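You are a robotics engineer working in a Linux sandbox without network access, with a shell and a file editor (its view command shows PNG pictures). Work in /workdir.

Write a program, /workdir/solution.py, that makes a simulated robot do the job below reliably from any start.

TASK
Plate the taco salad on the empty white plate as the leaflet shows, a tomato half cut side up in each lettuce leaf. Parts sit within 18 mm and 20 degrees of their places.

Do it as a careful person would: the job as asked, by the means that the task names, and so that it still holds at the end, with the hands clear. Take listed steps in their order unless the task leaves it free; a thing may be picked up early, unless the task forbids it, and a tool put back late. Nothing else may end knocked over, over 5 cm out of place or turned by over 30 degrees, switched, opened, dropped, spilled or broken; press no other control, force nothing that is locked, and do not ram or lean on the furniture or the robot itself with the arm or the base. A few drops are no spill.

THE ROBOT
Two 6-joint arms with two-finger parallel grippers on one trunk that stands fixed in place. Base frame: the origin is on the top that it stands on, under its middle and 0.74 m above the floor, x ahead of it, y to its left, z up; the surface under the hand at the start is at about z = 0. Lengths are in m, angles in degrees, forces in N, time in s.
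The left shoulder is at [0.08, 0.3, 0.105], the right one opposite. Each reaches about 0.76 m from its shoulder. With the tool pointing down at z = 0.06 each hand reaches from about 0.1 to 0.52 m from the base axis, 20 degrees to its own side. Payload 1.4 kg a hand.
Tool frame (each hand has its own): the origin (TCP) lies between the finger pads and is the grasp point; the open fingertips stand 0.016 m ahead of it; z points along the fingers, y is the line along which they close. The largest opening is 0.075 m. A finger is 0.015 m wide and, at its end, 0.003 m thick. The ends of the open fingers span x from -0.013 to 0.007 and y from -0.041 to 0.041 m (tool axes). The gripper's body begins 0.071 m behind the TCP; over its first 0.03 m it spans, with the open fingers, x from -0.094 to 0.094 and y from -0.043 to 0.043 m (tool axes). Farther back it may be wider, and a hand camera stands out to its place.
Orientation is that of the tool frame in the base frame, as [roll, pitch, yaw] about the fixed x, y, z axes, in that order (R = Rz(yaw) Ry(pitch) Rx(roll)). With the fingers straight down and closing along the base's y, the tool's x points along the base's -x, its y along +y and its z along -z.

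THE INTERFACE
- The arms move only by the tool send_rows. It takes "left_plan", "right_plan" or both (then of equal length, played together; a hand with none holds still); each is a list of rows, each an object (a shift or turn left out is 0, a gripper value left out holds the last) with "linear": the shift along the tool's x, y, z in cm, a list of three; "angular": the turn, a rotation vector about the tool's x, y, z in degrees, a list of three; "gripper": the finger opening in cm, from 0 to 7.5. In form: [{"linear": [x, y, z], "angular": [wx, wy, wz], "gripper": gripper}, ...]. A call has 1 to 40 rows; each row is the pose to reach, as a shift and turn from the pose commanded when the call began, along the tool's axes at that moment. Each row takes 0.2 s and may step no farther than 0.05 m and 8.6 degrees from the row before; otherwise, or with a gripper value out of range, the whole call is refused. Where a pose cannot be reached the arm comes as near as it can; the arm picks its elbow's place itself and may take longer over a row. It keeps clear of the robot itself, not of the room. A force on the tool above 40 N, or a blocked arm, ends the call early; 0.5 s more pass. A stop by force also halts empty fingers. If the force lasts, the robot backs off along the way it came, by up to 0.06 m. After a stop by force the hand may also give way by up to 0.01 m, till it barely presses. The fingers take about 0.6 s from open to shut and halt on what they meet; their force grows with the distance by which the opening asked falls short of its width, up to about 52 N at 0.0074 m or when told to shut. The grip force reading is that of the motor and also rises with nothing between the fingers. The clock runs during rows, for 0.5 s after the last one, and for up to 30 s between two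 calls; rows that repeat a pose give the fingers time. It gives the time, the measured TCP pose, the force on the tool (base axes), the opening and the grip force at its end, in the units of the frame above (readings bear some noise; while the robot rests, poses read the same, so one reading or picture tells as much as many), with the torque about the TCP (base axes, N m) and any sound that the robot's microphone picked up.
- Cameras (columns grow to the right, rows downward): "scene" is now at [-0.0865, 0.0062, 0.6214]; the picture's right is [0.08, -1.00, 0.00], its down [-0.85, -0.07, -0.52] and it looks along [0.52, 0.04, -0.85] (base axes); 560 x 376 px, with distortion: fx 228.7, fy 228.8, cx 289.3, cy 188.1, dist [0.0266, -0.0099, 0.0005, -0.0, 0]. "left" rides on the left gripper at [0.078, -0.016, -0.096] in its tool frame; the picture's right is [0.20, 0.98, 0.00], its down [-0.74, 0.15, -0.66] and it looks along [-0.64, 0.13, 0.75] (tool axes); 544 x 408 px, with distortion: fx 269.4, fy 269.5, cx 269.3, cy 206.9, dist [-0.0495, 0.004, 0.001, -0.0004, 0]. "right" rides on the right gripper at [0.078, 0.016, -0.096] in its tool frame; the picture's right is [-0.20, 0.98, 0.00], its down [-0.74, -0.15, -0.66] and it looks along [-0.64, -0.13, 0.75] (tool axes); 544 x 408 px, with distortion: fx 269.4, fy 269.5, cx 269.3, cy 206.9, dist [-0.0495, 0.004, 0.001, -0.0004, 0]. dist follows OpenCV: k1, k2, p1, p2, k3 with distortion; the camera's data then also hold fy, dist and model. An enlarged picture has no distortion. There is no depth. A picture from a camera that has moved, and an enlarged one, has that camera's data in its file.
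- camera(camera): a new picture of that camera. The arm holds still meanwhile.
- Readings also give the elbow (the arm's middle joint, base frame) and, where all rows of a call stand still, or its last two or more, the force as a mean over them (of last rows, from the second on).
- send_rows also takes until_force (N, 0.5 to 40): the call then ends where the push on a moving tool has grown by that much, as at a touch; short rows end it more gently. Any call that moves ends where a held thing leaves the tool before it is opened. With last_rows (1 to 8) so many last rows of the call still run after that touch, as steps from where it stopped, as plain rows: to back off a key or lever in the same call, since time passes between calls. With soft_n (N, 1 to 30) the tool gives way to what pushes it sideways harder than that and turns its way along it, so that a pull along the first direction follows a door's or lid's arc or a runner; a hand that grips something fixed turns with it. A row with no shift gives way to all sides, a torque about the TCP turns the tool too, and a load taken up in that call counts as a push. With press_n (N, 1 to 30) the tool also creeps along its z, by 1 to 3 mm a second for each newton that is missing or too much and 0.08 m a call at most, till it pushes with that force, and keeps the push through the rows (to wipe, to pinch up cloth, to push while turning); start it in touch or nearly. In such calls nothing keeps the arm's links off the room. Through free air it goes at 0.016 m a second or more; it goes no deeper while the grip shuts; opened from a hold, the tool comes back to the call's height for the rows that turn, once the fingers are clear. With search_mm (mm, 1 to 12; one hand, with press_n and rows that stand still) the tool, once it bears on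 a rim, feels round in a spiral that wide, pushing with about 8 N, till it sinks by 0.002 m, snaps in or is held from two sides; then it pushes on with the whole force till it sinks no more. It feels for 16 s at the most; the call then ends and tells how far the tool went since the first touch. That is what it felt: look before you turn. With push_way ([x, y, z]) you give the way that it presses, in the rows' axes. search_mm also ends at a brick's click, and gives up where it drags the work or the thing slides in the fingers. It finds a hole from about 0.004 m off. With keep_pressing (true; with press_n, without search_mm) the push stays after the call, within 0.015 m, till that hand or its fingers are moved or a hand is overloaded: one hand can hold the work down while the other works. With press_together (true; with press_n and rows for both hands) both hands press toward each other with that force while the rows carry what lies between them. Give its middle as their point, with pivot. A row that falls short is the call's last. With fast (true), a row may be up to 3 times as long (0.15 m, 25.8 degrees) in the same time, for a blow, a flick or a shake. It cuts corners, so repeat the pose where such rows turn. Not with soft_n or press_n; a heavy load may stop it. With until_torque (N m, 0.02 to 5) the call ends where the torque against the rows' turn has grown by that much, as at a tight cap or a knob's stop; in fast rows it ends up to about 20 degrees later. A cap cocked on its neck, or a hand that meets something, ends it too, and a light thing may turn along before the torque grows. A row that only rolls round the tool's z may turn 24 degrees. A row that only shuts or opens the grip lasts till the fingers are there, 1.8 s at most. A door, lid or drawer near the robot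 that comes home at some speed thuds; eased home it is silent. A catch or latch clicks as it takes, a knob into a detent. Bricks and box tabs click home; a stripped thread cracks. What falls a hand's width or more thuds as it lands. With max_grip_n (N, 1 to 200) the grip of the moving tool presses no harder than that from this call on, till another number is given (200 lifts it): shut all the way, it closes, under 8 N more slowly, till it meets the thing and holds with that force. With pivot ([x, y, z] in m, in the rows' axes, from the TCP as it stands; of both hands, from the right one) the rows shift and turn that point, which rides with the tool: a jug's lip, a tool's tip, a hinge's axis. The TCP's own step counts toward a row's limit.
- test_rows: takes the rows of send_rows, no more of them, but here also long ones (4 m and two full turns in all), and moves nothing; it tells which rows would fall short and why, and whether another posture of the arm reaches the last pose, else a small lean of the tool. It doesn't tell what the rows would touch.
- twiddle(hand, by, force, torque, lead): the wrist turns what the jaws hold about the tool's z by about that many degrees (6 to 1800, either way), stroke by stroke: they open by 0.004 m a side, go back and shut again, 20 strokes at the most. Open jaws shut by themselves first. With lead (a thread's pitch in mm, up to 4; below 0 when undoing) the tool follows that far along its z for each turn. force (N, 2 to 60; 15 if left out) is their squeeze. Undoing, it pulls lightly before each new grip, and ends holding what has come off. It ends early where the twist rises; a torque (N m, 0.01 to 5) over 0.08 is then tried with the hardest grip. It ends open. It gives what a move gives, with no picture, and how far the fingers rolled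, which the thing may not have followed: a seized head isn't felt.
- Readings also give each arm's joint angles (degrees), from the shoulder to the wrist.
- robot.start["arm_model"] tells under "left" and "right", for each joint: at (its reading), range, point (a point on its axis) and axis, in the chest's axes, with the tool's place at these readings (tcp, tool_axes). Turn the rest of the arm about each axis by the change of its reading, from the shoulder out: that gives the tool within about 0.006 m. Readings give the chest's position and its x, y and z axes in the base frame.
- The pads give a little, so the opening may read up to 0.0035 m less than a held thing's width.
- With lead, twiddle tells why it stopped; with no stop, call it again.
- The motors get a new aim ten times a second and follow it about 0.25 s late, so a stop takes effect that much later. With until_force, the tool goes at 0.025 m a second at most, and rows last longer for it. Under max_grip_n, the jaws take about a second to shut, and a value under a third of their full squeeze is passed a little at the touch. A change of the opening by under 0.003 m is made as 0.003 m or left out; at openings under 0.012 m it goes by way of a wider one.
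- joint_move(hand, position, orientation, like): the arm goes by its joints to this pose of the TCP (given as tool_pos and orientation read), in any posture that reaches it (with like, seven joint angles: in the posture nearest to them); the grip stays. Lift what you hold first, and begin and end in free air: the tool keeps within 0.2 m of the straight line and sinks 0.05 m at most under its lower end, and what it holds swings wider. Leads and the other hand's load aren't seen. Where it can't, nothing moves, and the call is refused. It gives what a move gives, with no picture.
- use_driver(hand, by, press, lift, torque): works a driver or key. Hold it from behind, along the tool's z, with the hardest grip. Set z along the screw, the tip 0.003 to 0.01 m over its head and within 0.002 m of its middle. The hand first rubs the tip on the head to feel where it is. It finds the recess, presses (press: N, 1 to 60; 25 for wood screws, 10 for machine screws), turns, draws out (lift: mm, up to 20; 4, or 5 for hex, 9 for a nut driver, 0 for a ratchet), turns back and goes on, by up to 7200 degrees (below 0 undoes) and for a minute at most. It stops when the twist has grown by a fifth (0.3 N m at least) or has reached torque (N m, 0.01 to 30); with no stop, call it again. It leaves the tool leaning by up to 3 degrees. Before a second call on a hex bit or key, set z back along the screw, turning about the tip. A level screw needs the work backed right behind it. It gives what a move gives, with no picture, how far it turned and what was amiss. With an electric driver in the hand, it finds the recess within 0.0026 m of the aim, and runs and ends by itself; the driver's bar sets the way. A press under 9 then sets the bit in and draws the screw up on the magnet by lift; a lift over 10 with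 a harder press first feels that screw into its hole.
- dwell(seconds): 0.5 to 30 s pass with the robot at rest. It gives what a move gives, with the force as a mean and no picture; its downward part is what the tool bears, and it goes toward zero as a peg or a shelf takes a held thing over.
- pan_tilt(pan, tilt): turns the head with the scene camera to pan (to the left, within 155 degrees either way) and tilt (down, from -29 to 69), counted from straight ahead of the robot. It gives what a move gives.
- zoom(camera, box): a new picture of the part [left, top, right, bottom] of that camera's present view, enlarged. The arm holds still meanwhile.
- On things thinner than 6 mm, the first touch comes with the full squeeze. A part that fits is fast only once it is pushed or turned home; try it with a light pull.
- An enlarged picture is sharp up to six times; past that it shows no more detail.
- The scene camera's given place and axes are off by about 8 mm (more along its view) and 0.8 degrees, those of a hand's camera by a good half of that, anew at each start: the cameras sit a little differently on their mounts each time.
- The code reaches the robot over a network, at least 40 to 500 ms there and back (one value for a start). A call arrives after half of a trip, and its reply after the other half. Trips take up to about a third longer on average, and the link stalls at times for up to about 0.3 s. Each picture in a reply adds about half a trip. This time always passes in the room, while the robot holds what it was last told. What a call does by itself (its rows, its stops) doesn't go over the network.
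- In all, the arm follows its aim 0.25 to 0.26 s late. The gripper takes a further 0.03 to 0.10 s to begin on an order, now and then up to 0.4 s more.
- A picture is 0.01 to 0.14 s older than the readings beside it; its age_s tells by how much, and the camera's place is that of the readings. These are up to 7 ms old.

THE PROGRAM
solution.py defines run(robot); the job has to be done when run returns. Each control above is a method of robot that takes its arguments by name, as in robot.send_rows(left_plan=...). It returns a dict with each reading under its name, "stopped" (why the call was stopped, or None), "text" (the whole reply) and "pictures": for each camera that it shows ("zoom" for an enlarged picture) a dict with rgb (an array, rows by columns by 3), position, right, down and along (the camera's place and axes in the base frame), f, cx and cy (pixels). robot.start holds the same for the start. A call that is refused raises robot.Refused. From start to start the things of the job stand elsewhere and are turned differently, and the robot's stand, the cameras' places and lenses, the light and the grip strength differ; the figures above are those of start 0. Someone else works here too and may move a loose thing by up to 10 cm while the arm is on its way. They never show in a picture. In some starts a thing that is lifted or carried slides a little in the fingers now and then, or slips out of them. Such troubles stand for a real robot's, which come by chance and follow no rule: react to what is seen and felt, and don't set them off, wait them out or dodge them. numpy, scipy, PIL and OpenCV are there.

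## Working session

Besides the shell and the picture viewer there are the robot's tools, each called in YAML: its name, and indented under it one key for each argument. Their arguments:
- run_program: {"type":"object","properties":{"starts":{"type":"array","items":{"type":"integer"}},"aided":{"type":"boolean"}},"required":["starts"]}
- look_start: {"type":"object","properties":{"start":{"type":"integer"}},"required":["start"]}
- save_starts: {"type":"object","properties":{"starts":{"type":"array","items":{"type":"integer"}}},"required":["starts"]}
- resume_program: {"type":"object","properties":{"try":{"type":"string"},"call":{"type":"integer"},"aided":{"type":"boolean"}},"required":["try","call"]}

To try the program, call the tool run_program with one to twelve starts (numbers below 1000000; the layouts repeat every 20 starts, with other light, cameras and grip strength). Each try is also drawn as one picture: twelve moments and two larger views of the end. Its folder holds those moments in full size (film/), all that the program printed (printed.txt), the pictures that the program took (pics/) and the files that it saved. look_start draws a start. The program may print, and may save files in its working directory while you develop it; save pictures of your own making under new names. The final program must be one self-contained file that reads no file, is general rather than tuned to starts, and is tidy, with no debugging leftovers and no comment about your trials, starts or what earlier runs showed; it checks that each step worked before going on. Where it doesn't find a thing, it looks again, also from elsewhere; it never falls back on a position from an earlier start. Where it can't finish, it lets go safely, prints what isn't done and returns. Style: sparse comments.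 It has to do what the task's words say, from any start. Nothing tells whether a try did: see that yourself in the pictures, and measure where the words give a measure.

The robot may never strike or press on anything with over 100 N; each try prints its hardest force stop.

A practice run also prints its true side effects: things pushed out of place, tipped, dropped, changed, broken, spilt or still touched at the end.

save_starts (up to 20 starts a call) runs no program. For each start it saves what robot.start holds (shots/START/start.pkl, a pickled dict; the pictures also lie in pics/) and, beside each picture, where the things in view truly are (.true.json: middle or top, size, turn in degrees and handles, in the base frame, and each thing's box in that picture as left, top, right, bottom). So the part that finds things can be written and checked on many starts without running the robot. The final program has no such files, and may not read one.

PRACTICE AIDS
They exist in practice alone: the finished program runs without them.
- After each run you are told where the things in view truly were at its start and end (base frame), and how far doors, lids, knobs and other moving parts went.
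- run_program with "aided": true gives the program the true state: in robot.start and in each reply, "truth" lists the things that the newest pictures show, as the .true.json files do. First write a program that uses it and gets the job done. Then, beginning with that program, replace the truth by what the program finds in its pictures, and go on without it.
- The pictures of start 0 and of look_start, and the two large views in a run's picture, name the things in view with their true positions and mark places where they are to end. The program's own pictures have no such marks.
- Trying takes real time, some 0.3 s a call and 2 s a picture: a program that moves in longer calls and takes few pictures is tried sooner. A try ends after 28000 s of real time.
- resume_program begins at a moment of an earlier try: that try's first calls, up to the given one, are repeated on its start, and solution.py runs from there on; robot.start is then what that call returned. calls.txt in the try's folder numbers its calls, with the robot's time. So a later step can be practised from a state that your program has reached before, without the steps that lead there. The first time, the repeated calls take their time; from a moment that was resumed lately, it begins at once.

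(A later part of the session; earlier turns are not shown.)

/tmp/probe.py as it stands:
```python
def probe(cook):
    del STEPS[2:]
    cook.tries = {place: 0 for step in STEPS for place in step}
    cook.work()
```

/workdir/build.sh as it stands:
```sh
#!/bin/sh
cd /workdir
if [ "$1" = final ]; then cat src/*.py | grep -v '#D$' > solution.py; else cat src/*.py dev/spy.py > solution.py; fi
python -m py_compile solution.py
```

```bash
cd /workdir; cat src/c_vision.py; cat dev/spy.py dev/ed.py dev/lib.py dev/t_tom.py
```

```text
# ------------------------------------------------------------------ shapes

def lime_skin(along, arc):
    x, turn = (v.ravel() for v in np.meshgrid(along, arc))
    radius = 0.0245 * np.sqrt(1 - (x / 0.029) ** 2)
    normals = np.stack([x * 0.64, radius * np.cos(turn), radius * np.sin(turn)], 1)
    return np.stack([x, normals[:, 1] - 0.012, normals[:, 2] - 0.012], 1), normals / 0.024


def lime_flesh():
    side = np.array([[x, -0.012, z] for x in np.linspace(-0.016, 0.016, 5) for z in (-0.009, -0.002, 0.004)])
    ends = np.array([[x, y, z] for x in (-0.021, 0.021) for y, z in ((-0.009, -0.009), (-0.009, 0), (0, -0.009))])
    normals = [[0, -1, 0]] * len(side) + [[0, 0, -1]] * len(side) + (np.sign(ends) * [1, 0, 0]).tolist()
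    return np.vstack([side, side[:, [0, 2, 1]], ends]), np.array(normals)


def patch(z, *radii):
    points = np.vstack([ring(radius, z, count=12) for radius in radii])
    return points, np.tile(UP, (len(points), 1))


def tomato_red():
    face, up = patch(0.008, 0.0135)
    skin = np.vstack([ring(np.cos(t), -np.sin(t), count=8) for t in (0.3, 0.7, 1.1)])
    return np.vstack([face, 0.008 * UP + 0.0135 * skin]), np.vstack([up, skin])


RIM = ring(0.0548 + 0.0042 * np.cos(np.arange(80) * np.pi / 5), 0.0265, count=80)
POT = np.vstack([ring(0.0225, 0.015, count=24), ring(0.0215, -0.015, count=24)])
POT_LIPS = ring(0.0221, 0.015, count=32), ring(0.0194, 0.0148, count=32)
SHAPES = {
    'bowl': np.vstack([RIM, ring(0.047, 0.0), ring(0.032, -0.027)]),
    'leaf': np.vstack([ring(0.0424, 0.0103, 0.0231, 40), ring(0.037, -0.002, 0.0205, 24),
                       ring(0.022, -0.0105, 0.012, 12)]),
    'tomato': np.vstack([ring(0.0153, 0.008, count=32),
                         *(ring(0.0146 * np.cos(t), 0.008 - 0.0164 * np.sin(t), count=20)
                           for t in (0.3, 0.6, 0.9, 1.2, 1.5))]),
    'sour cream': POT,
    'salsa': POT,
    'lime': np.vstack([lime_skin(np.linspace(-0.021, 0.021, 11), np.linspace(0, np.pi / 2, 8))[0],
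                       [[-0.021, -0.012, -0.012], [0.021, -0.012, -0.012]]]),
}
OUTLINES = {'leaf': 'leafy', 'lime': 'leafy', 'tomato': 'ripe'}
BLEED = 0.00035
LIPS = {'salsa': ('dark', 'ripe'), 'sour cream': ('blue', 'blue')}
MARKS = {
    'leaf': [('leafy', patch(0.002, 0.006, 0.015))],
    'lime': [('skin', lime_skin(np.linspace(-0.017, 0.017, 5), np.linspace(0.2, 1.37, 5))), ('flesh', lime_flesh())],
    'tomato': [('core', patch(0.008, 0.0015)), ('red', tomato_red())],
    'salsa': [('black', patch(0.015, 0.0212)), ('ripe', patch(0.012, 0.006, 0.014))],
    'sour cream': [('blue', patch(0.015, 0.0212)), ('white', patch(0.012, 0.006, 0.014))],
}
LIMITS = {'bowl': 0.48, 'leaf': 0.28, 'lime': 0.2, 'tomato': 0.4, 'salsa': 0.36, 'sour cream': 0.28}


# ------------------------------------------------------------------ vision

WAYS = ring(1, 0, count=28)[:, :2].astype(np.float32)
RANDOM = np.random.default_rng(0)


def grown(mask, by):
    size = 2 * max(int(round(by)), 0) + 1
    return cv2.dilate(mask.astype(np.uint8), cv2.getStructuringElement(cv2.MORPH_ELLIPSE, (size, size))) > 0


def shrunk(mask, by):
    return ~grown(~mask, by)


def filled(mask):
    mask = mask.astype(np.uint8)
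    contours = cv2.findContours(mask, cv2.RETR_EXTERNAL, cv2.CHAIN_APPROX_SIMPLE)[0]
    return cv2.drawContours(mask, contours, -1, 1, -1) > 0


def blobs(mask, least=1):
    count, labels, stats, _ = cv2.connectedComponentsWithStats(mask.astype(np.uint8))
    return [labels == i for i in range(1, count) if stats[i, cv2.CC_STAT_AREA] >= least]


def touching(mask, seeds):
    labels = cv2.connectedComponents(mask.astype(np.uint8))[1]
    return np.isin(labels, labels[seeds & mask])


def depth_inside(mask):
    return cv2.distanceTransform(mask.astype(np.uint8), cv2.DIST_L2, cv2.DIST_MASK_PRECISE)


def blurred(field, sigma):
    return cv2.GaussianBlur(field.astype(np.float32), (0, 0), max(sigma, 0.5))


def sample(field, pixels):
    flat = pixels.reshape(-1, pixels.shape[-2], 2).astype(np.float32)
    return cv2.remap(field, flat, None, cv2.INTER_LINEAR, borderValue=np.nan).reshape(pixels.shape[:-1])


def colours(view, scale):
    """Masks of the colours that tell the things apart; scale is in pixels a metre."""
    balanced = blurred(view.rgb, 0.0003 * scale) / view.white.astype(np.float32)
    hue, sat, value = cv2.split(cv2.cvtColor(balanced, cv2.COLOR_RGB2HSV))
    hue = np.where(hue > 320, hue - 360, hue)
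    green = (hue > np.where(sat > 0.55, 47, 57)) & (hue < 150) & (value > 0.1) & ~view.blocked
    green &= sat > np.interp(value, (0.1, 0.2, 0.3, 0.6), (0.75, 0.45, 0.38, 0.17))
    lit = (value > 0.2) & ~view.blocked
    browns = hue[lit & (sat > 0.4) & (hue < 50) & ~grown(lit & (sat > 0.55) & (hue < 24), 0.006 * scale)]
    # From close by, red is taken to reach nearly up to the browns round it: a cut face seen aslant looks orange.
    close = view.T[2, 3] < 0.35 and len(browns) > 500
    red = lit & (sat > 0.55) & (hue < (np.clip(np.percentile(browns, 1) - 6, 24, 28) if close else 24))
    pink = lit & (sat > 0.24) & (hue < 19)
    glare = (np.abs(hue) < 14) & (sat > 0.09) & (sat < 0.55) & (value > 0.9) & ~view.blocked
    ripe = filled(touching(red | pink | glare, red | glare & pink))
    pale = blurred(balanced[..., 2] / (balanced[..., 0] + 0.01), 0.0007 * scale)
    skin = green & (sat > 0.7) & (hue > 72)
    return {
        'green': green,
        'leafy': filled(green | grown(touching(ripe, grown(green, 0.003 * scale)), 0.0015 * scale)),
        'skin': skin,
        'flesh': green & ~skin,
        'red': red | glare,
        'ripe': ripe,
        'scarlet': red & (hue > 10.5) & (sat > 0.7),
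        'core': shrunk(ripe, 0.001 * scale) & (pale > np.percentile(pale[red] if red.any() else 1, 25) + 0.08),
        'blue': (hue > 190) & (hue < 250) & (sat > 0.25) & (value > 0.08),
        'dark': (balanced[..., 1] < 0.18) | ripe,
        'black': ~red & (value < 0.3),
        'meat': blurred(balanced[..., 1], 0.001 * scale) < 0.25,
        'white': (sat < 0.24) & (value > 0.3),
        'wood': (hue > 26) & (hue < 50) & (sat > 0.4),
    }


def search(cost, T, spread, rounds=18, count=160):
    """The cheapest pose near T, by drawing poses ever closer round the best ones."""
    mean, cover, spread = np.zeros(6), np.eye(6), np.array(spread)
    for _ in range(rounds):
        drawn = RANDOM.multivariate_normal(mean, cover, count, method='cholesky')
        best = drawn[np.argsort(cost(nudged(T, drawn * spread)))[:count // 8]]
        cover = 0.35 * cover + 0.65 * (best - mean).T @ (best - mean) / len(best) + 1e-8 * np.eye(6)
        mean = best.mean(0)
    return nudged(T, mean * spread)


class Matcher:
    """Tells how badly poses of a part fit a view: 0 is a perfect fit, 1 is none."""

    def __init__(self, view, near):
        self.view, self.lenient = view, False
        self.scale = view.focal[0] / max((near - view.T[:3, 3]) @ view.T[:3, 2], 0.05)
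        self.masks = colours(view, self.scale)
        red, green, blue = cv2.split(np.log(blurred(view.rgb, 0.0004 * self.scale) + 4))
        self.whole = {'tan': red - blue, 'light': red + green}
        self.hide([])

    def hide(self, parts):
        """Leaves out what these parts cover."""
        self.hidden, self.fields = self.view.blocked.copy(), {}
        for part in parts:
            self.hidden |= grown(self.view.cover(part.points), 0.001 * self.scale)

    def field(self, name):
        """The distance into a mask in metres; not a number where the view is blocked."""
        if name not in self.whole:
            mask = self.masks[name]
            signed = np.where(mask, depth_inside(mask) - 0.5, 0.5 - depth_inside(~mask)) / self.scale
            self.whole[name] = np.clip(signed, -1, 1)
        if name not in self.fields:
            self.fields[name] = np.where(self.hidden, np.nan, self.whole[name]).astype(np.float32)
        return self.fields[name]

    def at(self, name, T, points):
        return sample(self.field(name), self.view.project(apply(T, points)))

    def eye(self, T):
        return (inv(T) @ self.view.T[:, 3])[:, :3]

    def mean(self, costs, weights=1.0):
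        seen = np.isfinite(costs) * weights
        unseen = 0.3 + (0 if self.lenient else (weights - seen).sum(1))
        return ((np.nan_to_num(costs) * seen).sum(1) + 0.25 * unseen) / (seen.sum(1) + unseen)

    def in_sight(self, kind, T):
        """The share of the part that this view would show."""
        return np.isfinite(self.at('light', T, SHAPES[kind])).mean(-1)

    def verdict(self, kind, T):
        """The misfit of what can be seen, in units of the most that a true match has."""
        self.lenient = True
        misfit = self.misfit(kind, T[None])[0]
        self.lenient = False
        return misfit / LIMITS[kind]

    def misfit(self, kind, T):
        if kind == 'bowl':
            return self.bowl_misfit(T)
        off, weights = self.lip_offsets(kind, T) if kind in LIPS else self.outline_offsets(kind, T)
        total = self.mean(np.tanh(np.hypot(off, 0.0003) / 0.003) - 0.1, weights)
        for name, (points, normals) in MARKS[kind]:
            rays = self.eye(T)[:, None] - points
            facing = np.clip(3 * (rays * normals).sum(2) / np.linalg.norm(rays, axis=2) - 0.3, 0, 1)
            total += 0.25 * self.mean(0.5 - 0.5 * np.tanh(self.at(name, T, points) / 0.0007 + 0.5), facing)
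        return total

    def outline_offsets(self, kind, T):
        pixels = self.view.project(apply(T, SHAPES[kind])).astype(np.float32)
        corners = np.take_along_axis(pixels, (pixels @ WAYS.T).argmax(1)[..., None], 1)
        sides = np.roll(corners, 1, 1) - corners
        lengths = np.tile(np.linalg.norm(sides, axis=2), 3) + 1e-6
        outline = np.hstack([corners + share * sides for share in (0.1, 0.5, 0.9)])
        return sample(self.field(OUTLINES[kind]), outline) - BLEED, lengths / lengths.mean(1, keepdims=True)

    def lip_offsets(self, kind, T):
        """A pot's lip shows its outer edge on the far side and its inner edge on the near side."""
        outer, inner = (self.at(name, T, points) for name, points in zip(LIPS[kind], POT_LIPS))
        towards = self.eye(T)[:, :2] / np.linalg.norm(self.eye(T)[:, :2], axis=1, keepdims=True)
        return np.where(towards @ POT_LIPS[0][:, :2].T > 0.007, inner, outer), 1.0

    def bowl_misfit(self, T):
        eye = self.eye(T)[:, None]

        def open_to_view(points):
            crossing = points + (eye - points) * (0.0265 - points[:, 2:]) / (eye[..., 2:] - points[:, 2:])
            return np.clip((0.052 - np.linalg.norm(crossing[..., :2], axis=2)) / 0.004, 0, 1)

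        filling = np.vstack([ring(radius, 0.003, count=24) for radius in (0.024, 0.034, 0.041)])
        lettuce = filling[:48][filling[:48, 0] > 0.004] + 0.009 * UP
        meat = filling[filling[:, 0] < -0.008] + 0.002 * UP
        inside = lambda name, points: 0.5 + 0.5 * np.tanh(self.at(name, T, points) / 0.002)
        total = 0.3 * self.mean(np.abs(open_to_view(lettuce) - inside('green', lettuce)))
        total += 0.3 * self.mean(np.abs(open_to_view(meat) - inside('meat', meat)))
        total += 0.3 * self.mean(np.maximum(inside('meat', RIM), inside('green', RIM)))
        if self.lenient:
            total += 0.4 * np.maximum(self.mean(1 - inside('meat', meat), open_to_view(meat)) - 0.4, 0)
            shown = self.mean(open_to_view(filling) * np.maximum(inside('meat', filling), inside('green', filling)))
            self.shown = shown  #D
            total += 3 * np.maximum(0.2 - shown, 0)
        pixels = self.view.project(apply(T, RIM))
        along = np.roll(pixels, -1, 1) - np.roll(pixels, 1, 1)
        across = along[..., ::-1] * [-1, 1] * self.scale / (np.linalg.norm(along, axis=2, keepdims=True) + 1e-9)
        beside = lambda name, by: sample(self.field(name), pixels + across * by)
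        step = sum(beside('tan', -by) - beside('tan', by) for by in (0.0015, 0.004))
        ridge = 2 * beside('light', 0) - beside('light', 0.0025) - beside('light', -0.0025)
        rays = eye - RIM
        skyline = np.clip(2.5 - (rays[..., :2] * RIM[:, :2]).sum(2) / (0.011 * rays[..., 2]), 0, 1)
        total += 0.3 * self.mean(0.5 - 0.5 * np.tanh(step / 0.6), skyline)
        return total + 0.3 * self.mean(0.5 - 0.5 * np.tanh(ridge / 0.6))


import pickle, time, atexit
VIEWS = []
import builtins
LOGF = open('log.txt', 'w')


def print(*a):
    builtins.print(*a, file=LOGF, flush=True)
    if not str(a[0]).startswith((' ', 'SURVEY', 'options', 'calibration', 'facing')) or str(a[0]).startswith(('  STOP', '  SOUND')):
        builtins.print(*a)


def score(things, facing):
    plate = np.array([t for t in things if t['name'] == 'serving plate'][0]['centre'])
    out = []
    for step in STEPS:
        for kind, b in step:
            a = facing + (b or 0) * DEG
            spot = plate + (b is not None) * CIRCLE * heading(np.array(a))
            c = [t for t in things if KIND.get(t['name']) == kind]
            if not c:
                out.append(kind[:3] + '?')
                continue
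            t = min(c, key=lambda t: np.linalg.norm((t['centre'] - spot)[:2]))
            turn = wrap(t['yaw'] - (a + FACING[kind]) / DEG, 180 if kind == 'leaf' else 360) if kind in FACING else None
            out.append(f"{kind[:3]}{np.linalg.norm((t['centre'] - spot)[:2]) * 1e3:.0f}" + (f"/{turn:.0f}" if turn is not None else '') + (f"t{t['tilt']}" if t.get('tilt', 0) > 3 else ''))
    return ' '.join(out)


def keep_view(label, view, part, before, arm):
    VIEWS.append(dict(label=label, view=dict(view.__dict__), kind=part.kind, T=part.T, before=before, tool=arm.tool, width=arm.width, side=arm.side, truth=TRUE['things'], n=TRUE['robot'].n))


np.set_printoptions(linewidth=200, suppress=True, precision=1, legacy='1.25')
VERB = 1
TRUE = {'things': [], 'robot': None, 'calls': []}
KIND = {'filled tortilla bowl': 'bowl', 'salsa pot': 'salsa', 'sour cream pot': 'sour cream', 'lettuce leaf': 'leaf', 'vine tomato half': 'tomato', 'lime wedge': 'lime'}


def log(*a, level=1):
    if level <= VERB:
        print(*[np.round(x, 2) if isinstance(x, tuple) and x and isinstance(x[0], float) and 0 else ('(%.2f %.2f)' % x if isinstance(x, tuple) and x and isinstance(x[0], (float, np.floating)) else x) for x in a])


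class Spy:
    def __init__(self, robot):
        self.r, self.start, self.Refused = robot, robot.start, robot.Refused
        self.n = 0
        TRUE['robot'] = self

    def __getattr__(self, name):
        def call(**k):
            reply = getattr(self.r, name)(**k)
            self.n += 1
            if reply.get('truth') and reply.get('pictures'):
                TRUE['things'] = reply['truth']
            if reply.get('stopped'):
                print('  STOP', self.n, reply['stopped'])
            for line in reply['text'].split('\n'):
                if 'sound' in line or 'heard' in line:
                    print('  SOUND', self.n, line)
            TRUE['calls'].append((name, k, {a: b for a, b in reply.items() if a != 'text'}))
            return reply
        return call


def truth_of(part):
    near = [t for t in TRUE['things'] if KIND.get(t['name']) == part.kind]
    if not near:
        return ''
    t = min(near, key=lambda t: np.linalg.norm(np.array(t['centre']) - part.T[:3, 3]))
    return f"| err {(part.T[:3, 3] - t['centre']) * 1e3} yaw {wrap(yaw_of(part.T) / DEG - t['yaw'], 180):.0f} ttilt {t['tilt']} z {t['centre'][2]}"


def report(cook):
    t = cook.table
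    out = []
    for place in cook.tries:
        p = cook.occupant(place, 2)
        if p:
            out.append(f"{place[0][:3]}{cook.fault(p, place)*10:.0f}/{p.verdict[0]*10:.0f}")
    TRUE.setdefault('parts', []).append((TRUE['robot'].n, t.plate, [(p.kind, p.T) for p in t.parts]))
    worst = max(t.parts, key=lambda p: p.verdict[0])
    print('SURVEY', TRUE['robot'].n, len(t.parts), t.missing() or '', 'worst', worst.kind, round(worst.verdict[0], 2), ' '.join(out))


def final(cook):
    atexit.unregister(final)
    pickle.dump(VIEWS, open('views.pkl', 'wb'))
    pickle.dump((dict(TRUE['robot'].start), TRUE['calls'], TRUE.get('parts'), cook.head.seat, cook.head.white, cook.table.leaflet, cook.table.facing, [(a.offsets, a.seat, a.white) for a in cook.arms]), open('calls.pkl', 'wb'))
    print('FINAL tries', {k: round(v, 1) for k, v in cook.tries.items() if v > 1.3}, 'cpu', round(time.process_time()))
    if TRUE['things'] and cook.table.facing is not None:
        cook.head.look()
        print('SCORE', score(TRUE['things'], round(cook.table.facing / (15 * DEG)) * 15 * DEG))


def slant(tool):
    return round(np.degrees(np.arccos(min(1, -tool[2, 2]))))
def sub(f,*pairs):
    f='/workdir/'+(f if '/' in f else 'src/'+f); s=open(f).read()
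    for a,b in zip(pairs[::2],pairs[1::2]):
        assert a in s,(f,a[:60]); s=s.replace(a,b)
    open(f,'w').write(s)
def cut(f,a,b,new):
    f='/workdir/'+(f if '/' in f else 'src/'+f); s=open(f).read(); i=s.index(a); j=s.index(b,i) if b else len(s); open(f,'w').write(s[:i]+new+s[j:])
import pickle,glob,sys,os
for _f in sorted(glob.glob('/workdir/src/[a-y]_*.py')): exec(compile(open(_f).read(),_f,'exec'))
VERB=1
def log(*a,level=1):
    if level<=VERB: print(*a)
np.set_printoptions(linewidth=200,suppress=True,precision=1,legacy='1.25')
def load(run): return pickle.load(open(glob.glob(f'/workdir/runs/{run}*/rec.pkl')[0],'rb'))
def sheet(ims,cols,size,name='/tmp/a.png'):
    ims=[cv2.resize(np.ascontiguousarray(i[...,::-1]),size,interpolation=cv2.INTER_AREA) for i in ims]
    while len(ims)%cols: ims.append(ims[0]*0)
    cv2.imwrite(name,np.vstack([np.hstack(ims[i:i+cols]) for i in range(0,len(ims),cols)]))
class FakeRobot:
    def __init__(s,st): s.start=st
RUNS=['006_start0']+['007_start%d'%s for s in (1,2,7,9,12,14,15,16,17)]
def loadr(run): return pickle.load(open(f'/workdir/runs/{run}/rec.pkl','rb'))
def white(rec,st,cam):
    r=[r for r in rec if r['cam']==cam and r['what'] in('all','calib')][0]
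    v=View(r['pic']); m=v.cover(ring(0.08,0)+np.array(st['truth'][0]['centre']))&(v.rgb.max(2)>70)
    return np.median(v.rgb[m],0)
KIND={'filled tortilla bowl':'bowl','salsa pot':'salsa','sour cream pot':'sour cream','lettuce leaf':'leaf','vine tomato half':'tomato','lime wedge':'lime'}
def calibrated(run):
    """views with calibrated poses, truth shifted into the calibration's frame"""
    st,rec=loadr(run); seat,c=pickle.load(open(f'/tmp/cal_{run}.pkl','rb'))
    arms={s:Arm(FakeRobot(st),s) for s in c}; full=View(rec[0]['pic']); out=[]
    for r in rec:
        v=View(r['pic'])
        if r['cam']=='scene': v.T=full.given@seat@inv(full.given)@v.given
        else:
            a=arms[r['cam']]; v.tool=a.true_pose(r['read'],c[a.side][0]); v.T=v.tool@c[a.side][1]@inv(r['read'])@v.given
        v.white=white(rec,st,r['cam']); r['view']=v
    return st,rec
from rep import *
import re
# per tomato set-down: truth before / after in the leaf's radial (out) / tangential frame
rows=[]
for d in sorted(glob.glob('/workdir/runs/'+sys.argv[1]+'/views.pkl')):
    V=pickle.load(open(d,'rb')); name=d.split('/')[3]
    L=[l for l in open(d.replace('views.pkl','log.txt')) if l.startswith(('  set down','  put'))]
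    downs=[L[i-1] if i and L[i-1].startswith('  set down') else '' for i,l in enumerate(L) if l.startswith('  put')]
    k=-1
    for a,b in zip(V,V[1:]):
        if b['label']!='put': continue
        k+=1
        if a['label']!='hand' or b['kind']!='tomato': continue
        pl=[t for t in b['truth'] if 'plate' in t['name']]
        if not pl: continue
        pl=np.array(pl[0]['centre'])
        tgt=b['before'][:3,3]
        if not 0.07<np.linalg.norm((tgt-pl)[:2])<0.125: continue
        def near(tr,kind,p):
            c=[t for t in tr if KIND.get(t['name'])==kind]
            return min(c,key=lambda t:np.linalg.norm((t['centre']-p)[:2])) if c else None
        l0,l1,t1=near(a['truth'],'leaf',tgt),near(b['truth'],'leaf',tgt),near(b['truth'],'tomato',tgt)
        if not(l0 and l1 and t1) or np.linalg.norm((l0['centre']-tgt)[:2])>0.03: continue
        out=(np.array(l0['centre'])-pl)*[1,1,0]; r0=np.linalg.norm(out); out/=r0; R=np.array([out,np.cross(UP,out)])
        m=re.search(r'set down (\S+) tilt (\d+) lean (\d+).*elbow (\d+)',downs[k])
        ty=R@b['tool'][:3,1]; tz=R@b['tool'][:3,2]; tx=R@b['tool'][:3,0]
        row=np.r_[r0*1e3,R@(np.array(l1['centre'])-l0['centre'])*1e3,R@(np.array(t1['centre'])-l0['centre'])*1e3,R@(np.array(t1['centre'])-l1['centre'])*1e3]
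        rows.append(row)
        print(name[4:],b['side'][0],'r0 %.0f leafmove %s tom-leaf0 %s tom-leaf1 %s'%(row[0],row[1:3].round(),row[3:5].round(),row[5:7].round()),m.groups() if m else '','y',ty.round(1),'z',tz.round(1),'x',tx.round(1))
rows=np.array(rows); print(rows.mean(0),rows.std(0))
```

```bash
cd /workdir; grep -h SCORE runs/07[5-9]*/log.txt runs/080*/log.txt | cut -c7-; ls runs | tail -3; du -sh runs; df -h /workdir | tail -1
```

```text
bow262/65t31
bow7/-1
bow4/2 lea4/5 lea8/1 lea5/5 tom11 tom11 tom1 sou1 sal3 lim2/1 lim11/4
bow3/-13 lea9/-19 lea5/-1 lea4/-2 tom9 tom6 tom7 sou5 sal2 lim3/-1 lim2/-2
bow6/-2 lea1/0 lea7/-1 lea4/-1 tom1 tom9 tom5 sou1 sal2 lim5/-2 lim2/-1
bow4/2 lea3/0 lea3/-2 lea0/-1 tom0 tom6t14 tom2 sou2 sal6 lim6/-1 lim2/-1
bow8/0 lea2/3 lea3/-1 lea5/-1 tom11 tom4 tom8 sou1 sal4 lim6/-2 lim3/1
bow7/-4 lea4/-5 lea4/-8 lea4/-1 tom10 tom6 tom9 sou2 sal0 lim10/-2 lim2/1
bow2/-2 lea5/3 lea5/-3 lea6/0 tom8 tom5 tom8 sou2 sal4 lim3/1 lim2/0
bow4/-2 lea3/-1 lea9/1 lea5/-2 tom3 tom10 tom5 sou0 sal2 lim5/-4 lim3/-2
bow3/1 lea6/2 lea6/1 lea7/0 tom9 tom9 tom8 sou3 sal4 lim2/-1 lim4/2
bow2/-7 lea3/-2 lea5/0 lea4/-1 tom1 tom4 tom7 sou4 sal3 lim3/0 lim2/0
bow4/5 lea4/2 lea6/-1 lea5/-1 tom4 tom7 tom6 sou3 sal4 lim2/2 lim7/0
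bow4/-1 lea2/2 lea6/-1 lea5/0 tom4 tom6 tom8 sou1 sal5 lim1/1 lim3/0
bow2/-13 lea5/-3 lea5/-1 lea4/-2
bow2/2 lea6/8 lea6/-7 lea4/0 tom10 tom5 tom6 sou2 sal2 lim1/0 lim1/0
bow1/2 lea7/3 lea8/2 lea8/2 tom7 tom10 tom7 sou6 sal4 lim4/1 lim7/1
bow1/-2 lea2/2 lea1/5 lea4/0 tom5 tom2 tom6 sou1 sal4 lim5/2 lim4/0
bow4/0 lea2/0 lea6/2 lea1/0 tom3 tom4 tom0 sou2 sal1 lim2/0 lim2/-1
bow5/4 lea9/0 lea10/1 lea13/-11 tom10 tom15 tom18 sou5 sal7 lim9/3 lim4/2
bow3/0 lea2/8 lea7/0 lea3/1 tom5t8 tom7 tom6 sou3 sal2 lim1/0 lim2/2
bow3/-2 lea7/-5 lea7/0 lea5/-1 tom9 tom8 tom5 sou2 sal2 lim4/-1 lim3/1
bow3/-3 lea10/-6 lea7/-5 lea8/-4 tom13 tom9 tom13 sou2 sal4 lim6/-2 lim8/-2
bow1/-3 lea5/-1 lea10/-3 lea4/-1 tom7 tom12 tom8 sou2 sal1 lim5/-2 lim6/1
bow6/-2 lea4/-2 lea3/-1 lea4/-3 tom5 tom6 tom6 sou1 sal2 lim3/-2 lim4/-2
bow8/-1 lea6/2 lea4/0 lea9/-7 tom12 tom9 tom12 sou0 sal0 lim7/-3 lim3/1
bow4/1 lea2/1 lea2/-1 lea3/1 tom6 tom4 tom4 sou2 sal3 lim2/1 lim1/1
bow4/-1 lea5/7 lea7/-2 lea3/0 tom5 tom4 tom2 sou1 sal2 lim2/0 lim3/0
bow1/3 lea4/1 lea9/3 lea2/0 tom4 tom15 tom1 sou6 sal7 lim9/4 lim5/4
bow2/0 lea5/1 lea7/-4 lea2/-1 tom5 tom5 tom4 sou2 sal3 lim2/1 lim3/3
bow3/1 lea2/0 lea9/-10 lea2/-2 tom4 tom13 tom4 sou1 sal3 lim6/0 lim2/2
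bow2/-3 lea4/-3 lea4/-3 lea3/-1 tom8 tom8 tom98 sou1 sal2 lim225/-96 lim105/134
bow5/4 lea5/1 lea5/0 lea3/-1 tom6 tom9 tom2 sou4 sal4 lim7/3 lim4/2
bow2/0 lea6/-3 lea12/2 lea4/5 tom8 tom12 tom11 sou2 sal0 lim2/-1 lim4/-3
bow3/2 lea8/-3t71 lea4/0 lea6/2 tom7t71 tom104t71 tom9 sou3 sal3 lim1/3 lim3/4
bow5/-1 lea4/-1 lea5/2 lea2/0 tom5 tom4 tom5 sou2 sal2 lim1/0 lim3/1
bow4/0 lea1/-1 lea9/4 lea3/-1 tom3 tom10 tom2 sou2 sal4 lim3/-1 lim1/0
bow2/5 lea4/4 lea5/2 lea4/2 tom6 tom9 tom10 sou7 sal6 lim6/5 lim6/4
bow2/-1 lea4/-3 lea22/-38t70 lea4/0 tom4 tom20t70 tom5 sou1 sal5 lim2/-1 lim1/-3
080_start91
080_start93
080_start97
16G	runs
/dev/vda        252G   18G   64G  22% /
```

```bash
cd /workdir; cat runs/080_start82/log.txt | cut -c1-220 | tail -60
```

```text
SURVEY 394 11  worst bowl 0.44 bow1/4 lea2/4 lea2/4 lea1/3 tom4/3 tom4/1 tom3/4 sou1/2 sal1/2
options [(4.7, 115, 'r', False), (17.5, -115, 'r', False)]
  hover lime True (0.21 1.00) shift [ 1.3 -2.3 -2.6] z 4.1 tilt 0 | err [ 8.8 -4.8 -2.9] yaw 3 ttilt 0 z 0.019
  shut True 0.0404 7.5 tilt 0 opening 64 elbow 129
  detour 33 4.84 2.49
  in hand 0.22 [ 0.1 -0.3  0.2] [ 0.5 -1.7 -0.9] 0.0404 6.8 | err [0.7 2.8 1.7] yaw 3 ttilt 6 z 0.092
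  rim [52, 52] 54 [ 0.   0.1 -4. ]
  set down 1.3 tilt 2 lean 4 off [0.  0.  1.3] elbow 57
  miss [-0.5  0.3  3.3] [-1.  -0.4 -2.8] then [-0.1  0.  -0.9]
  rim [64, 64] 65 [ 0.5  0.1 -0.6]
  put (0.65 0.98) [ 1.7  0.  -0.6] yaw -3 tilt 0 | err [ 1.1  2.5 -0.6] yaw 0 ttilt 0 z 0.018
SURVEY 423 11  worst lime 0.49 bow1/4 lea2/4 lea2/3 lea1/3 tom4/3 tom4/1 tom3/4 sou1/2 sal1/2 lim5/5
options [(10.9, -115, 'r', True), (17.5, -115, 'r', False)]
  hover lime True (0.47 1.00) shift [ 2.5 -3.2 -0.6] z -0.4 tilt 0 | err [ 8.9 -4.5 -0.4] yaw 3 ttilt 0 z 0.012
  shut True 0.0404 7.1 tilt 20 opening 64 elbow 130
  in hand 0.66 [ 0.6 -0.   0.5] [-1.1 -0.7 -0.8] 0.0404 7.6 | err [ 4.9  2.7 -0.3] yaw 3 ttilt 3 z 0.056
  rim [39, 39] 39 [ 4.6 -7.4  3. ]
  set down 2.6 tilt 17 lean 4 off [0. 0. 1.] elbow 143
  SHORT ["right hand out of reach, approached as far as the arm can: row 2 (row 2: the arm would meet the robot's body; short by 0.004 m and 1.0 degrees)"]
  SHORT ["right hand out of reach, approached as far as the arm can: row 1 (row 1: the arm would meet the robot's body; short by 0.005 m and 0.0 degrees)"]
  SHORT ["right hand out of reach, approached as far as the arm can: row 1 (row 1: the arm would meet the robot's body; short by 0.006 m and 0.0 degrees)"]
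the lime did not come down; looking again
SURVEY 452 11  worst bowl 0.45 bow1/4 lea2/4 lea2/3 lea1/3 tom4/3 tom4/2 tom3/3 sou1/2 sal1/2 lim5/4
options [(16.9, -115, 'r', False), (83.3, -115, 'l', False)]
  hover lime True (0.48 1.00) shift [-9.3 -3.2  1.1] z 1.2 tilt 0 | err [-3.  -3.7  1.2] yaw 3 ttilt 0 z 0.012
  refused 15.2 -5
no grasp on the lime is in reach; looking again
SURVEY 461 11  worst bowl 0.45 bow1/4 lea2/4 lea2/4 lea1/3 tom4/3 tom4/2 tom3/3 sou1/2 sal1/2 lim5/4
options [(28.3, -115, 'r', False), (84.6, -115, 'l', False)]
  refused 24.7 -4
no grasp on the lime is in reach; looking again
SURVEY 465 11  worst lime 0.48 bow1/4 lea2/4 lea2/3 lea1/3 tom4/3 tom4/2 tom3/4 sou1/2 sal1/2 lim5/5
options [(39.7, -115, 'r', False), (87.0, -115, 'l', False)]
  refused 34.1 -5
no grasp on the lime is in reach; looking again
SURVEY 469 11  worst lime 0.51 bow1/4 lea2/4 lea2/3 lea1/3 tom4/3 tom4/2 tom3/4 sou1/2 sal1/2 lim4/5
options [(15.6, -115, 'l', True), (23.5, -115, 'r', True)]
  hover lime True (0.50 1.00) shift [0.8 0.3 4.5] z 4.7 tilt 0 | err [ 7.  -0.2  4.7] yaw 0 ttilt 0 z 0.012
  shut True 0.0412 5.9 tilt 30 opening 64 elbow 35
  in hand 0.59 [ 2.5 -2.9  2.3] [ 0.1  0.5 -0.3] 0.0411 5.7 | err [5.6 1.2 3.4] yaw 0 ttilt 3 z 0.046
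  rim [30, 30] 35 [-0.2 -3.1 -0.7]
  set down 3.3 tilt 26 lean 4 off [0. 0. 1.] elbow 74
  rim [25, 25] 25 [ 0.4 -0.5  0.1]
  put (0.63 1.00) [ 0.  -1.7  2.4] yaw -46 tilt 0 | err [ 5.9 -2.7  2.4] yaw -0 ttilt 0 z 0.012
  SHORT ["left hand out of reach, approached as far as the arm can: row 4 (row 4: the arm would meet the robot's body; short by 0.007 m and 1.0 degrees)"]
  SHORT ["left hand out of reach, approached as far as the arm can: row 1 (row 1: the arm would meet the robot's body; short by 0.005 m and 0.0 degrees)"]
  SHORT ["left hand out of reach, approached as far as the arm can: row 1 (row 1: the arm would meet the robot's body; short by 0.007 m and 0.0 degrees)"]
  SHORT ["left hand out of reach, approached as far as the arm can: row 1 (row 1: the arm would meet the robot's body; short by 0.005 m and 0.0 degrees)"]
  SHORT ["left hand out of reach, approached as far as the arm can: row 1 (row 1: the arm would meet the robot's body; short by 0.007 m and 0.0 degrees)"]
  SHORT ["left hand out of reach, approached as far as the arm can: row 1 (row 1: the arm would meet the robot's body; short by 0.004 m and 0.0 degrees)"]
Giving up: the left arm is blocked
  SHORT ["left hand out of reach, approached as far as the arm can: row 1 (row 1: the arm would meet the robot's body; short by 0.007 m and 0.0 degrees)"]
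  SHORT ["left hand out of reach, approached as far as the arm can: row 1 (row 1: the arm would meet the robot's body; short by 0.004 m and 0.0 degrees)"]
  SHORT ["left hand out of reach, approached as far as the arm can: row 1 (row 1: the arm would meet the robot's body; short by 0.007 m and 0.0 degrees)"]
  SHORT ["left hand out of reach, approached as far as the arm can: row 1 (row 1: the arm would meet the robot's body; short by 0.005 m and 0.0 degrees)"]
  SHORT ["left hand out of reach, approached as far as the arm can: row 1 (row 1: the arm would meet the robot's body; short by 0.008 m and 0.0 degrees)"]
  SHORT ["left hand out of reach, approached as far as the arm can: row 1 (row 1: the arm would meet the robot's body; short by 0.004 m and 0.0 degrees)"]
Not done: lime at -115 degrees
FINAL tries {('lime', -115): 1.6} cpu 47
SCORE bow2/-3 lea4/-3 lea4/-3 lea3/-1 tom8 tom8 tom98 sou1 sal2 lim225/-96 lim105/134
```

```bash
cd /workdir/dev; cat t_calls.py; python t_calls.py 080_start82 488 520 | cut -c1-250
```

```text
from rep import *
r=Run(sys.argv[1]); lo,hi=map(int,sys.argv[2:4]); t0=0
for i,(n,k,rep) in enumerate(r.calls):
    if n=='send_rows':
        for a in r.arms:
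            if a.side+'_plan' in k:
                rows=k[a.side+'_plan']; P=a.aim@pose(rot(np.radians(rows[-1]['angular'])),np.array(rows[-1]['linear'])/100)
                a.take(rep); a.aim=a.read if rep['stopped'] else P
                if lo<=i+1<=hi: print(i+1,a.side[0],len(rows),f"{rep['time']-t0:.1f}s",'tool',a.tool[:3,3]*1e3,'off',(a.read-a.aim)[:3,3]*1e3,'g',round(rows[-1].get('gripper',-1)*10),f'{a.width*1e3:.1f}/{a.squeeze}','F',rep[a.side+'_contact_force'],'STOP' if rep['stopped'] else '')
        t0=rep['time']
489 l 4 2.6s tool [106.2 -79.8  26.1] off [-0.5 -1.1  1. ] g -10 41.2/6.0 F [-0.9, -3.6, 1.2] 
490 l 1 1.0s tool [105.8 -79.4  23.2] off [-0.9 -0.7 -1.9] g 50 50.2/0.1 F [-0.4, 0.8, 1.0] 
491 l 1 0.8s tool [105.7 -79.4  23.2] off [-1.  -0.7 -1.9] g -10 50.2/0.0 F [0.7, -0.6, 0.4] 
492 l 7 2.0s tool [ 95.4 -84.5  65.4] off [-0.5 -0.1 -5.1] g -10 50.2/0.2 F [-0.7, -3.4, 1.0] 
493 l 3 1.2s tool [ 94.4 -84.3  84.1] off [-0.9  0.2 -6.3] g 75 75.0/0.0 F [-0.1, -0.1, 0.2] 
496 l 33 2.8s tool [113.8 -48.2 122.6] off [ 148.6 -603.9  -26.6] g 75 75.0/0.1 F [-0.4, -2.0, 0.3] 
497 l 8 0.8s tool [113.6 -48.1 122.4] off [ 184.  -546.8   -4.9] g -10 75.0/0.1 F [-0.9, -0.4, 0.0] 
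498 l 30 0.8s tool [113.6 -48.1 122.4] off [ 35.5  57.3 -23.5] g 75 75.0/0.0 F [-0.7, -0.2, 0.2] 
499 l 8 0.8s tool [113.6 -48.1 122.4] off [ -3.7  -1.5 -22.9] g -10 75.0/0.1 F [-0.6, -0.6, 0.0] 
500 l 30 0.8s tool [113.7 -48.1 122.4] off [ 162.2 -600.9  -46. ] g 75 75.0/0.1 F [-0.2, -1.1, 0.5] 
501 l 8 0.8s tool [113.7 -48.1 122.4] off [ 196.1 -542.7  -24.4] g -10 75.0/0.1 F [-0.1, -1.2, 0.4] 
502 l 30 0.8s tool [113.7 -48.  122.5] off [ 30.2  56.8 -46.6] g 75 75.0/0.1 F [-0.8, -0.7, 1.1] 
503 l 8 0.8s tool [113.7 -48.  122.5] off [ -7.3  -3.1 -45.8] g -10 75.0/0.1 F [-0.1, -0.9, -0.3] 
504 l 30 0.8s tool [113.7 -48.  122.5] off [ 175.9 -597.5  -65.1] g 75 75.0/0.1 F [-0.8, 0.2, 0.5] 
505 l 8 0.8s tool [113.7 -48.  122.5] off [ 208.1 -538.3  -43.7] g -10 75.0/0.0 F [-0.6, -1.3, 0.7] 
506 l 30 0.8s tool [113.7 -48.  122.5] off [ 24.9  55.8 -69.7] g 75 75.0/0.1 F [-0.1, -1.5, 0.1] 
507 l 8 0.8s tool [113.7 -48.  122.5] off [-10.9  -5.2 -68.6] g -10 75.0/0.1 F [0.0, -1.1, -0.1] 
```

```bash
cd /workdir; ls runs/080_start82 runs/080_start82/film; cat mkresume.py dev/mkresume.py 2>/dev/null; cat dev/rep.py
```

```text
runs/080_start82:
calls.pkl
calls.txt
film
film.png
log.txt
pics
printed.txt
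solution.py
views.pkl

runs/080_start82/film:
00_0s.png
01_40s.png
02_83s.png
03_117s.png
04_181s.png
05_259s.png
06_391s.png
07_470s.png
08_537s.png
09_625s.png
10_683s.png
11_741s.png
"""usage: mkresume.py RUN probe.py [prefix] -> solution.py that restores RUN's calibration and calls probe(cook)"""
import pickle,glob,sys,base64,zlib,os
os.system('/workdir/build.sh')
d=glob.glob(f'/workdir/runs/{sys.argv[1]}')[0]
st,calls,parts,seat,white,leaflet,facing,arms=pickle.load(open(d+'/calls.pkl','rb'))
for p in st['pictures'].values(): p['rgb']=p['rgb']*0
blob=base64.b64encode(zlib.compress(pickle.dumps((st,parts[-1][1],seat,white,leaflet,facing,arms))))
src=open('/workdir/solution.py').read()
src+=f'''
BLOB={blob!r}
{sys.argv[3] if len(sys.argv)>3 else ''}
def run(robot):
    import base64,zlib
    st,plate,seat,white,leaflet,facing,arms=pickle.loads(zlib.decompress(base64.b64decode(BLOB)))
    robot=Spy(robot); robot.start=st
    cook=Cook(robot); atexit.register(final,cook)
    now=robot.dwell(seconds=0.5)
    for a,c in zip(cook.arms,arms):
        a.offsets,a.seat,a.white=c; a.take(now); a.aim=a.read
    t=cook.table; cook.head.seat,cook.head.white,t.leaflet,t.facing,t.plate=seat,white,leaflet,facing,plate
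    cook.prepare=lambda:None
    probe(cook)
    final(cook)
'''+open(sys.argv[2]).read()
open('/workdir/solution.py','w').write(src)
from t_views import *
class Run:
    def __init__(s,name):
        s.dir=sorted(glob.glob(f'/workdir/runs/{name}')or glob.glob(f'/workdir/runs/{name}*'))[0]
        s.start,s.calls,s.parts,s.seat,s.white,s.leaflet,s.facing,arms=pickle.load(open(s.dir+'/calls.pkl','rb'))
        s.arms=[Arm(FakeRobot(s.start),side) for side in('left','right')]
        for a,c in zip(s.arms,arms): a.offsets,a.seat,a.white=c
    def head(s,n):
        """view of call n (1-based)"""
        full=[View(c[2]['pictures']['scene']) for c in s.calls[:n] if c[0]=='camera' and c[1]['camera']=='scene'][-1]
        v=View(list(s.calls[n-1][2]['pictures'].values())[0],s.white); v.T=full.given@s.seat@inv(full.given)@v.given; return v
    def survey(s,k):
        n,plate,parts=s.parts[k]; i=n
        while s.calls[i-1][0]=='zoom': i-=1
        return [s.head(j) for j in range(i,n+1)],plate,[Part(*p) for p in parts]
def overlay(v,parts,mask=None,k=1.5):
    im=cv2.resize(np.ascontiguousarray(v.rgb),None,fx=k,fy=k,interpolation=cv2.INTER_CUBIC)
    if mask is not None: cv2.drawContours(im,cv2.findContours(cv2.resize(mask.astype(np.uint8),None,fx=k,fy=k,interpolation=cv2.INTER_NEAREST),cv2.RETR_LIST,cv2.CHAIN_APPROX_NONE)[0],-1,(255,255,0),1)
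    for p in parts: cv2.polylines(im,[cv2.convexHull(np.clip((v.project(p.points)+.5)*k,-5000,5000).astype(np.int32))],True,(255,0,255),1)
    return im
```

```bash
cd /workdir/dev; python t_tom.py '080*' | cut -c1-200
```

```text
start71 r r0 89 leafmove [0. 0.] tom-leaf0 [2. 0.] tom-leaf1 [2. 0.] ('0.8', '1', '0', '105') y [0. 1.] z [ 0. -0.] x [-1.  0.]
start71 r r0 96 leafmove [-0. -1.] tom-leaf0 [0. 0.] tom-leaf1 [0. 1.] ('3.3', '1', '10', '49') y [0. 1.] z [0.1 0.1] x [-1.  0.]
start71 r r0 95 leafmove [3. 1.] tom-leaf0 [-0.  1.] tom-leaf1 [-3. -0.] ('7.3', '26', '27', '84') y [0. 1.] z [ 0.4 -0. ] x [-0.9  0. ]
start73 r r0 93 leafmove [0. 0.] tom-leaf0 [-2.  1.] tom-leaf1 [-2.  1.] ('1.5', '11', '0', '68') y [ 0. -1.] z [-0.2 -0. ] x [1. 0.]
start73 r r0 92 leafmove [ 1. -3.] tom-leaf0 [ 3. -5.] tom-leaf1 [ 2. -2.] ('5.3', '23', '10', '46') y [0.1 1. ] z [0.4 0.2] x [-0.9  0.1]
start73 l r0 94 leafmove [-0.  3.] tom-leaf0 [1. 9.] tom-leaf1 [1. 6.] ('1.4', '0', '0', '121') y [0. 1.] z [-0.  0.] x [-1.  0.]
start80 r r0 93 leafmove [0. 0.] tom-leaf0 [2. 1.] tom-leaf1 [2. 1.] ('1.5', '1', '0', '95') y [0. 1.] z [ 0. -0.] x [-1. -0.]
start80 r r0 86 leafmove [0. 0.] tom-leaf0 [0. 0.] tom-leaf1 [0. 0.] ('3.2', '13', '10', '55') y [-0.  1.] z [ 0.3 -0.1] x [-1. -0.]
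start80 r r0 95 leafmove [3. 0.] tom-leaf0 [ 0. -1.] tom-leaf1 [-3. -1.] ('9.9', '30', '23', '81') y [0. 1.] z [ 0.5 -0. ] x [-0.9  0. ]
start81 r r0 93 leafmove [-1.  0.] tom-leaf0 [-3. -2.] tom-leaf1 [-2. -2.] ('0.8', '0', '0', '89') y [-0.  1.] z [-0.  0.] x [-1. -0.]
start81 r r0 95 leafmove [-2. -2.] tom-leaf0 [-1. -4.] tom-leaf1 [ 1. -2.] ('1.9', '10', '10', '40') y [0. 1.] z [0.3 0.1] x [-1.  0.]
start81 r r0 94 leafmove [-5. -8.] tom-leaf0 [ -8. -11.] tom-leaf1 [-3. -3.] ('6.0', '20', '10', '53') y [-0.  1.] z [0.4 0.1] x [-0.9 -0. ]
start82 r r0 93 leafmove [-1. -1.] tom-leaf0 [-3. -4.] tom-leaf1 [-1. -4.] ('0.8', '0', '0', '108') y [-0.  1.] z [ 0. -0.] x [-1. -0.]
start82 r r0 94 leafmove [0. 0.] tom-leaf0 [ 0. -5.] tom-leaf1 [ 0. -5.] ('0.9', '0', '0', '55') y [-0.  1.] z [0.1 0.1] x [-1. -0.]
start82 r r0 94 leafmove [ 0. -1.] tom-leaf0 [ 2. -5.] tom-leaf1 [ 2. -4.] ('2.8', '11', '0', '46') y [-0.  1.] z [0.3 0. ] x [-1. -0.]
start83 r r0 94 leafmove [0. 0.] tom-leaf0 [-1. -2.] tom-leaf1 [-1. -2.] ('1.0', '0', '0', '69') y [0. 1.] z [0. 0.] x [-1.  0.]
start83 r r0 96 leafmove [-0. -2.] tom-leaf0 [ 1. -5.] tom-leaf1 [ 1. -3.] ('6.9', '23', '10', '38') y [0. 1.] z [0.4 0.2] x [-0.9  0.1]
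start83 l r0 94 leafmove [-1.  3.] tom-leaf0 [-2.  7.] tom-leaf1 [-0.  4.] ('0.8', '0', '0', '106') y [0. 1.] z [0. 0.] x [-1.  0.]
start85 r r0 94 leafmove [-2. -5.] tom-leaf0 [ -1. -11.] tom-leaf1 [ 0. -7.] ('1.2', '1', '0', '86') y [-0.  1.] z [ 0. -0.] x [-1. -0.]
start85 r r0 95 leafmove [0. 0.] tom-leaf0 [-3. -3.] tom-leaf1 [-3. -3.] ('4.2', '20', '10', '39') y [-0.1  1. ] z [0.4 0.1] x [-0.9 -0. ]
start85 r r0 94 leafmove [ 4. -4.] tom-leaf0 [  4. -10.] tom-leaf1 [ 1. -6.] ('5.3', '27', '10', '44') y [-0.  1.] z [0.5 0. ] x [-0.9 -0. ]
start85 l r0 95 leafmove [4. 5.] tom-leaf0 [5. 7.] tom-leaf1 [1. 2.] ('1.4', '10', '0', '115') y [ 0.2 -1. ] z [-0.2 -0. ] x [1.  0.1]
start87 r r0 91 leafmove [0. 0.] tom-leaf0 [-0.  2.] tom-leaf1 [-0.  2.] ('1.1', '0', '0', '87') y [0.1 1. ] z [ 0. -0.] x [-1.   0.1]
start87 r r0 96 leafmove [3. 1.] tom-leaf0 [6. 6.] tom-leaf1 [3. 5.] ('3.6', '20', '10', '53') y [0. 1.] z [0.4 0. ] x [-0.9  0. ]
start88 r r0 89 leafmove [0. 0.] tom-leaf0 [-2. -0.] tom-leaf1 [-2. -0.] ('1.9', '11', '0', '62') y [ 0. -1.] z [-0.2  0. ] x [1. 0.]
start88 r r0 95 leafmove [0. 0.] tom-leaf0 [1. 1.] tom-leaf1 [1. 1.] ('6.3', '28', '10', '41') y [-0.  1.] z [0.5 0.1] x [-0.9  0.1]
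start88 l r0 94 leafmove [1. 0.] tom-leaf0 [-1.  2.] tom-leaf1 [-2.  2.] ('1.0', '0', '0', '114') y [-0.  1.] z [-0.  0.] x [-1. -0.]
start91 r r0 89 leafmove [-0. -1.] tom-leaf0 [ 1. -3.] tom-leaf1 [ 1. -2.] ('0.7', '1', '0', '105') y [0. 1.] z [ 0. -0.] x [-1.  0.]
start91 r r0 92 leafmove [0. 0.] tom-leaf0 [ 2. -1.] tom-leaf1 [ 2. -1.] ('1.2', '1', '0', '52') y [0. 1.] z [0.1 0.1] x [-1.  0.]
start91 r r0 94 leafmove [ 5. -0.] tom-leaf0 [ 7. -2.] tom-leaf1 [ 2. -2.] ('8.7', '29', '23', '88') y [0.1 1. ] z [ 0.5 -0. ] x [-0.9  0.1]
start93 l r0 93 leafmove [-1.  2.] tom-leaf0 [-1.  8.] tom-leaf1 [1. 6.] ('1.8', '4', '10', '94') y [0. 1.] z [ 0.1 -0. ] x [-1.  0.]
start93 r r0 92 leafmove [ 2. -3.] tom-leaf0 [ 5. -5.] tom-leaf1 [ 3. -2.] ('7.2', '22', '10', '44') y [0. 1.] z [0.4 0.2] x [-0.9  0.1]
start93 l r0 94 leafmove [0. 3.] tom-leaf0 [1. 9.] tom-leaf1 [1. 6.] ('1.2', '0', '0', '121') y [0.1 1. ] z [0. 0.] x [-1.   0.1]
start93 l r0 91 leafmove [-1.  2.] tom-leaf0 [1. 9.] tom-leaf1 [1. 7.] ('1.7', '10', '0', '123') y [0.1 1. ] z [ 0.2 -0. ] x [-1.   0.1]
start93 l r0 90 leafmove [2. 1.] tom-leaf0 [-0.  6.] tom-leaf1 [-2.  5.] ('1.7', '3', '10', '126') y [0.1 1. ] z [ 0. -0.] x [-1.   0.1]
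start97 r r0 93 leafmove [-0. -1.] tom-leaf0 [-2. -2.] tom-leaf1 [-2. -2.] ('3.0', '9', '0', '95') y [-0.  1.] z [-0.2 -0. ] x [-1. -0.]
start97 r r0 93 leafmove [ 0. -2.] tom-leaf0 [-1. -3.] tom-leaf1 [-1. -1.] ('4.4', '10', '10', '35') y [-0.  1.] z [0.2 0.2] x [-1.  0.]
start97 l r0 93 leafmove [2. 1.] tom-leaf0 [ 4. -0.] tom-leaf1 [ 3. -1.] ('1.8', '10', '0', '119') y [-0.  1.] z [0.2 0. ] x [-1. -0.]
[93.1  0.4 -0.3  0.5 -0.4  0.1 -0.2] [2.2 1.9 2.2 2.9 5.2 1.8 3.3]
```

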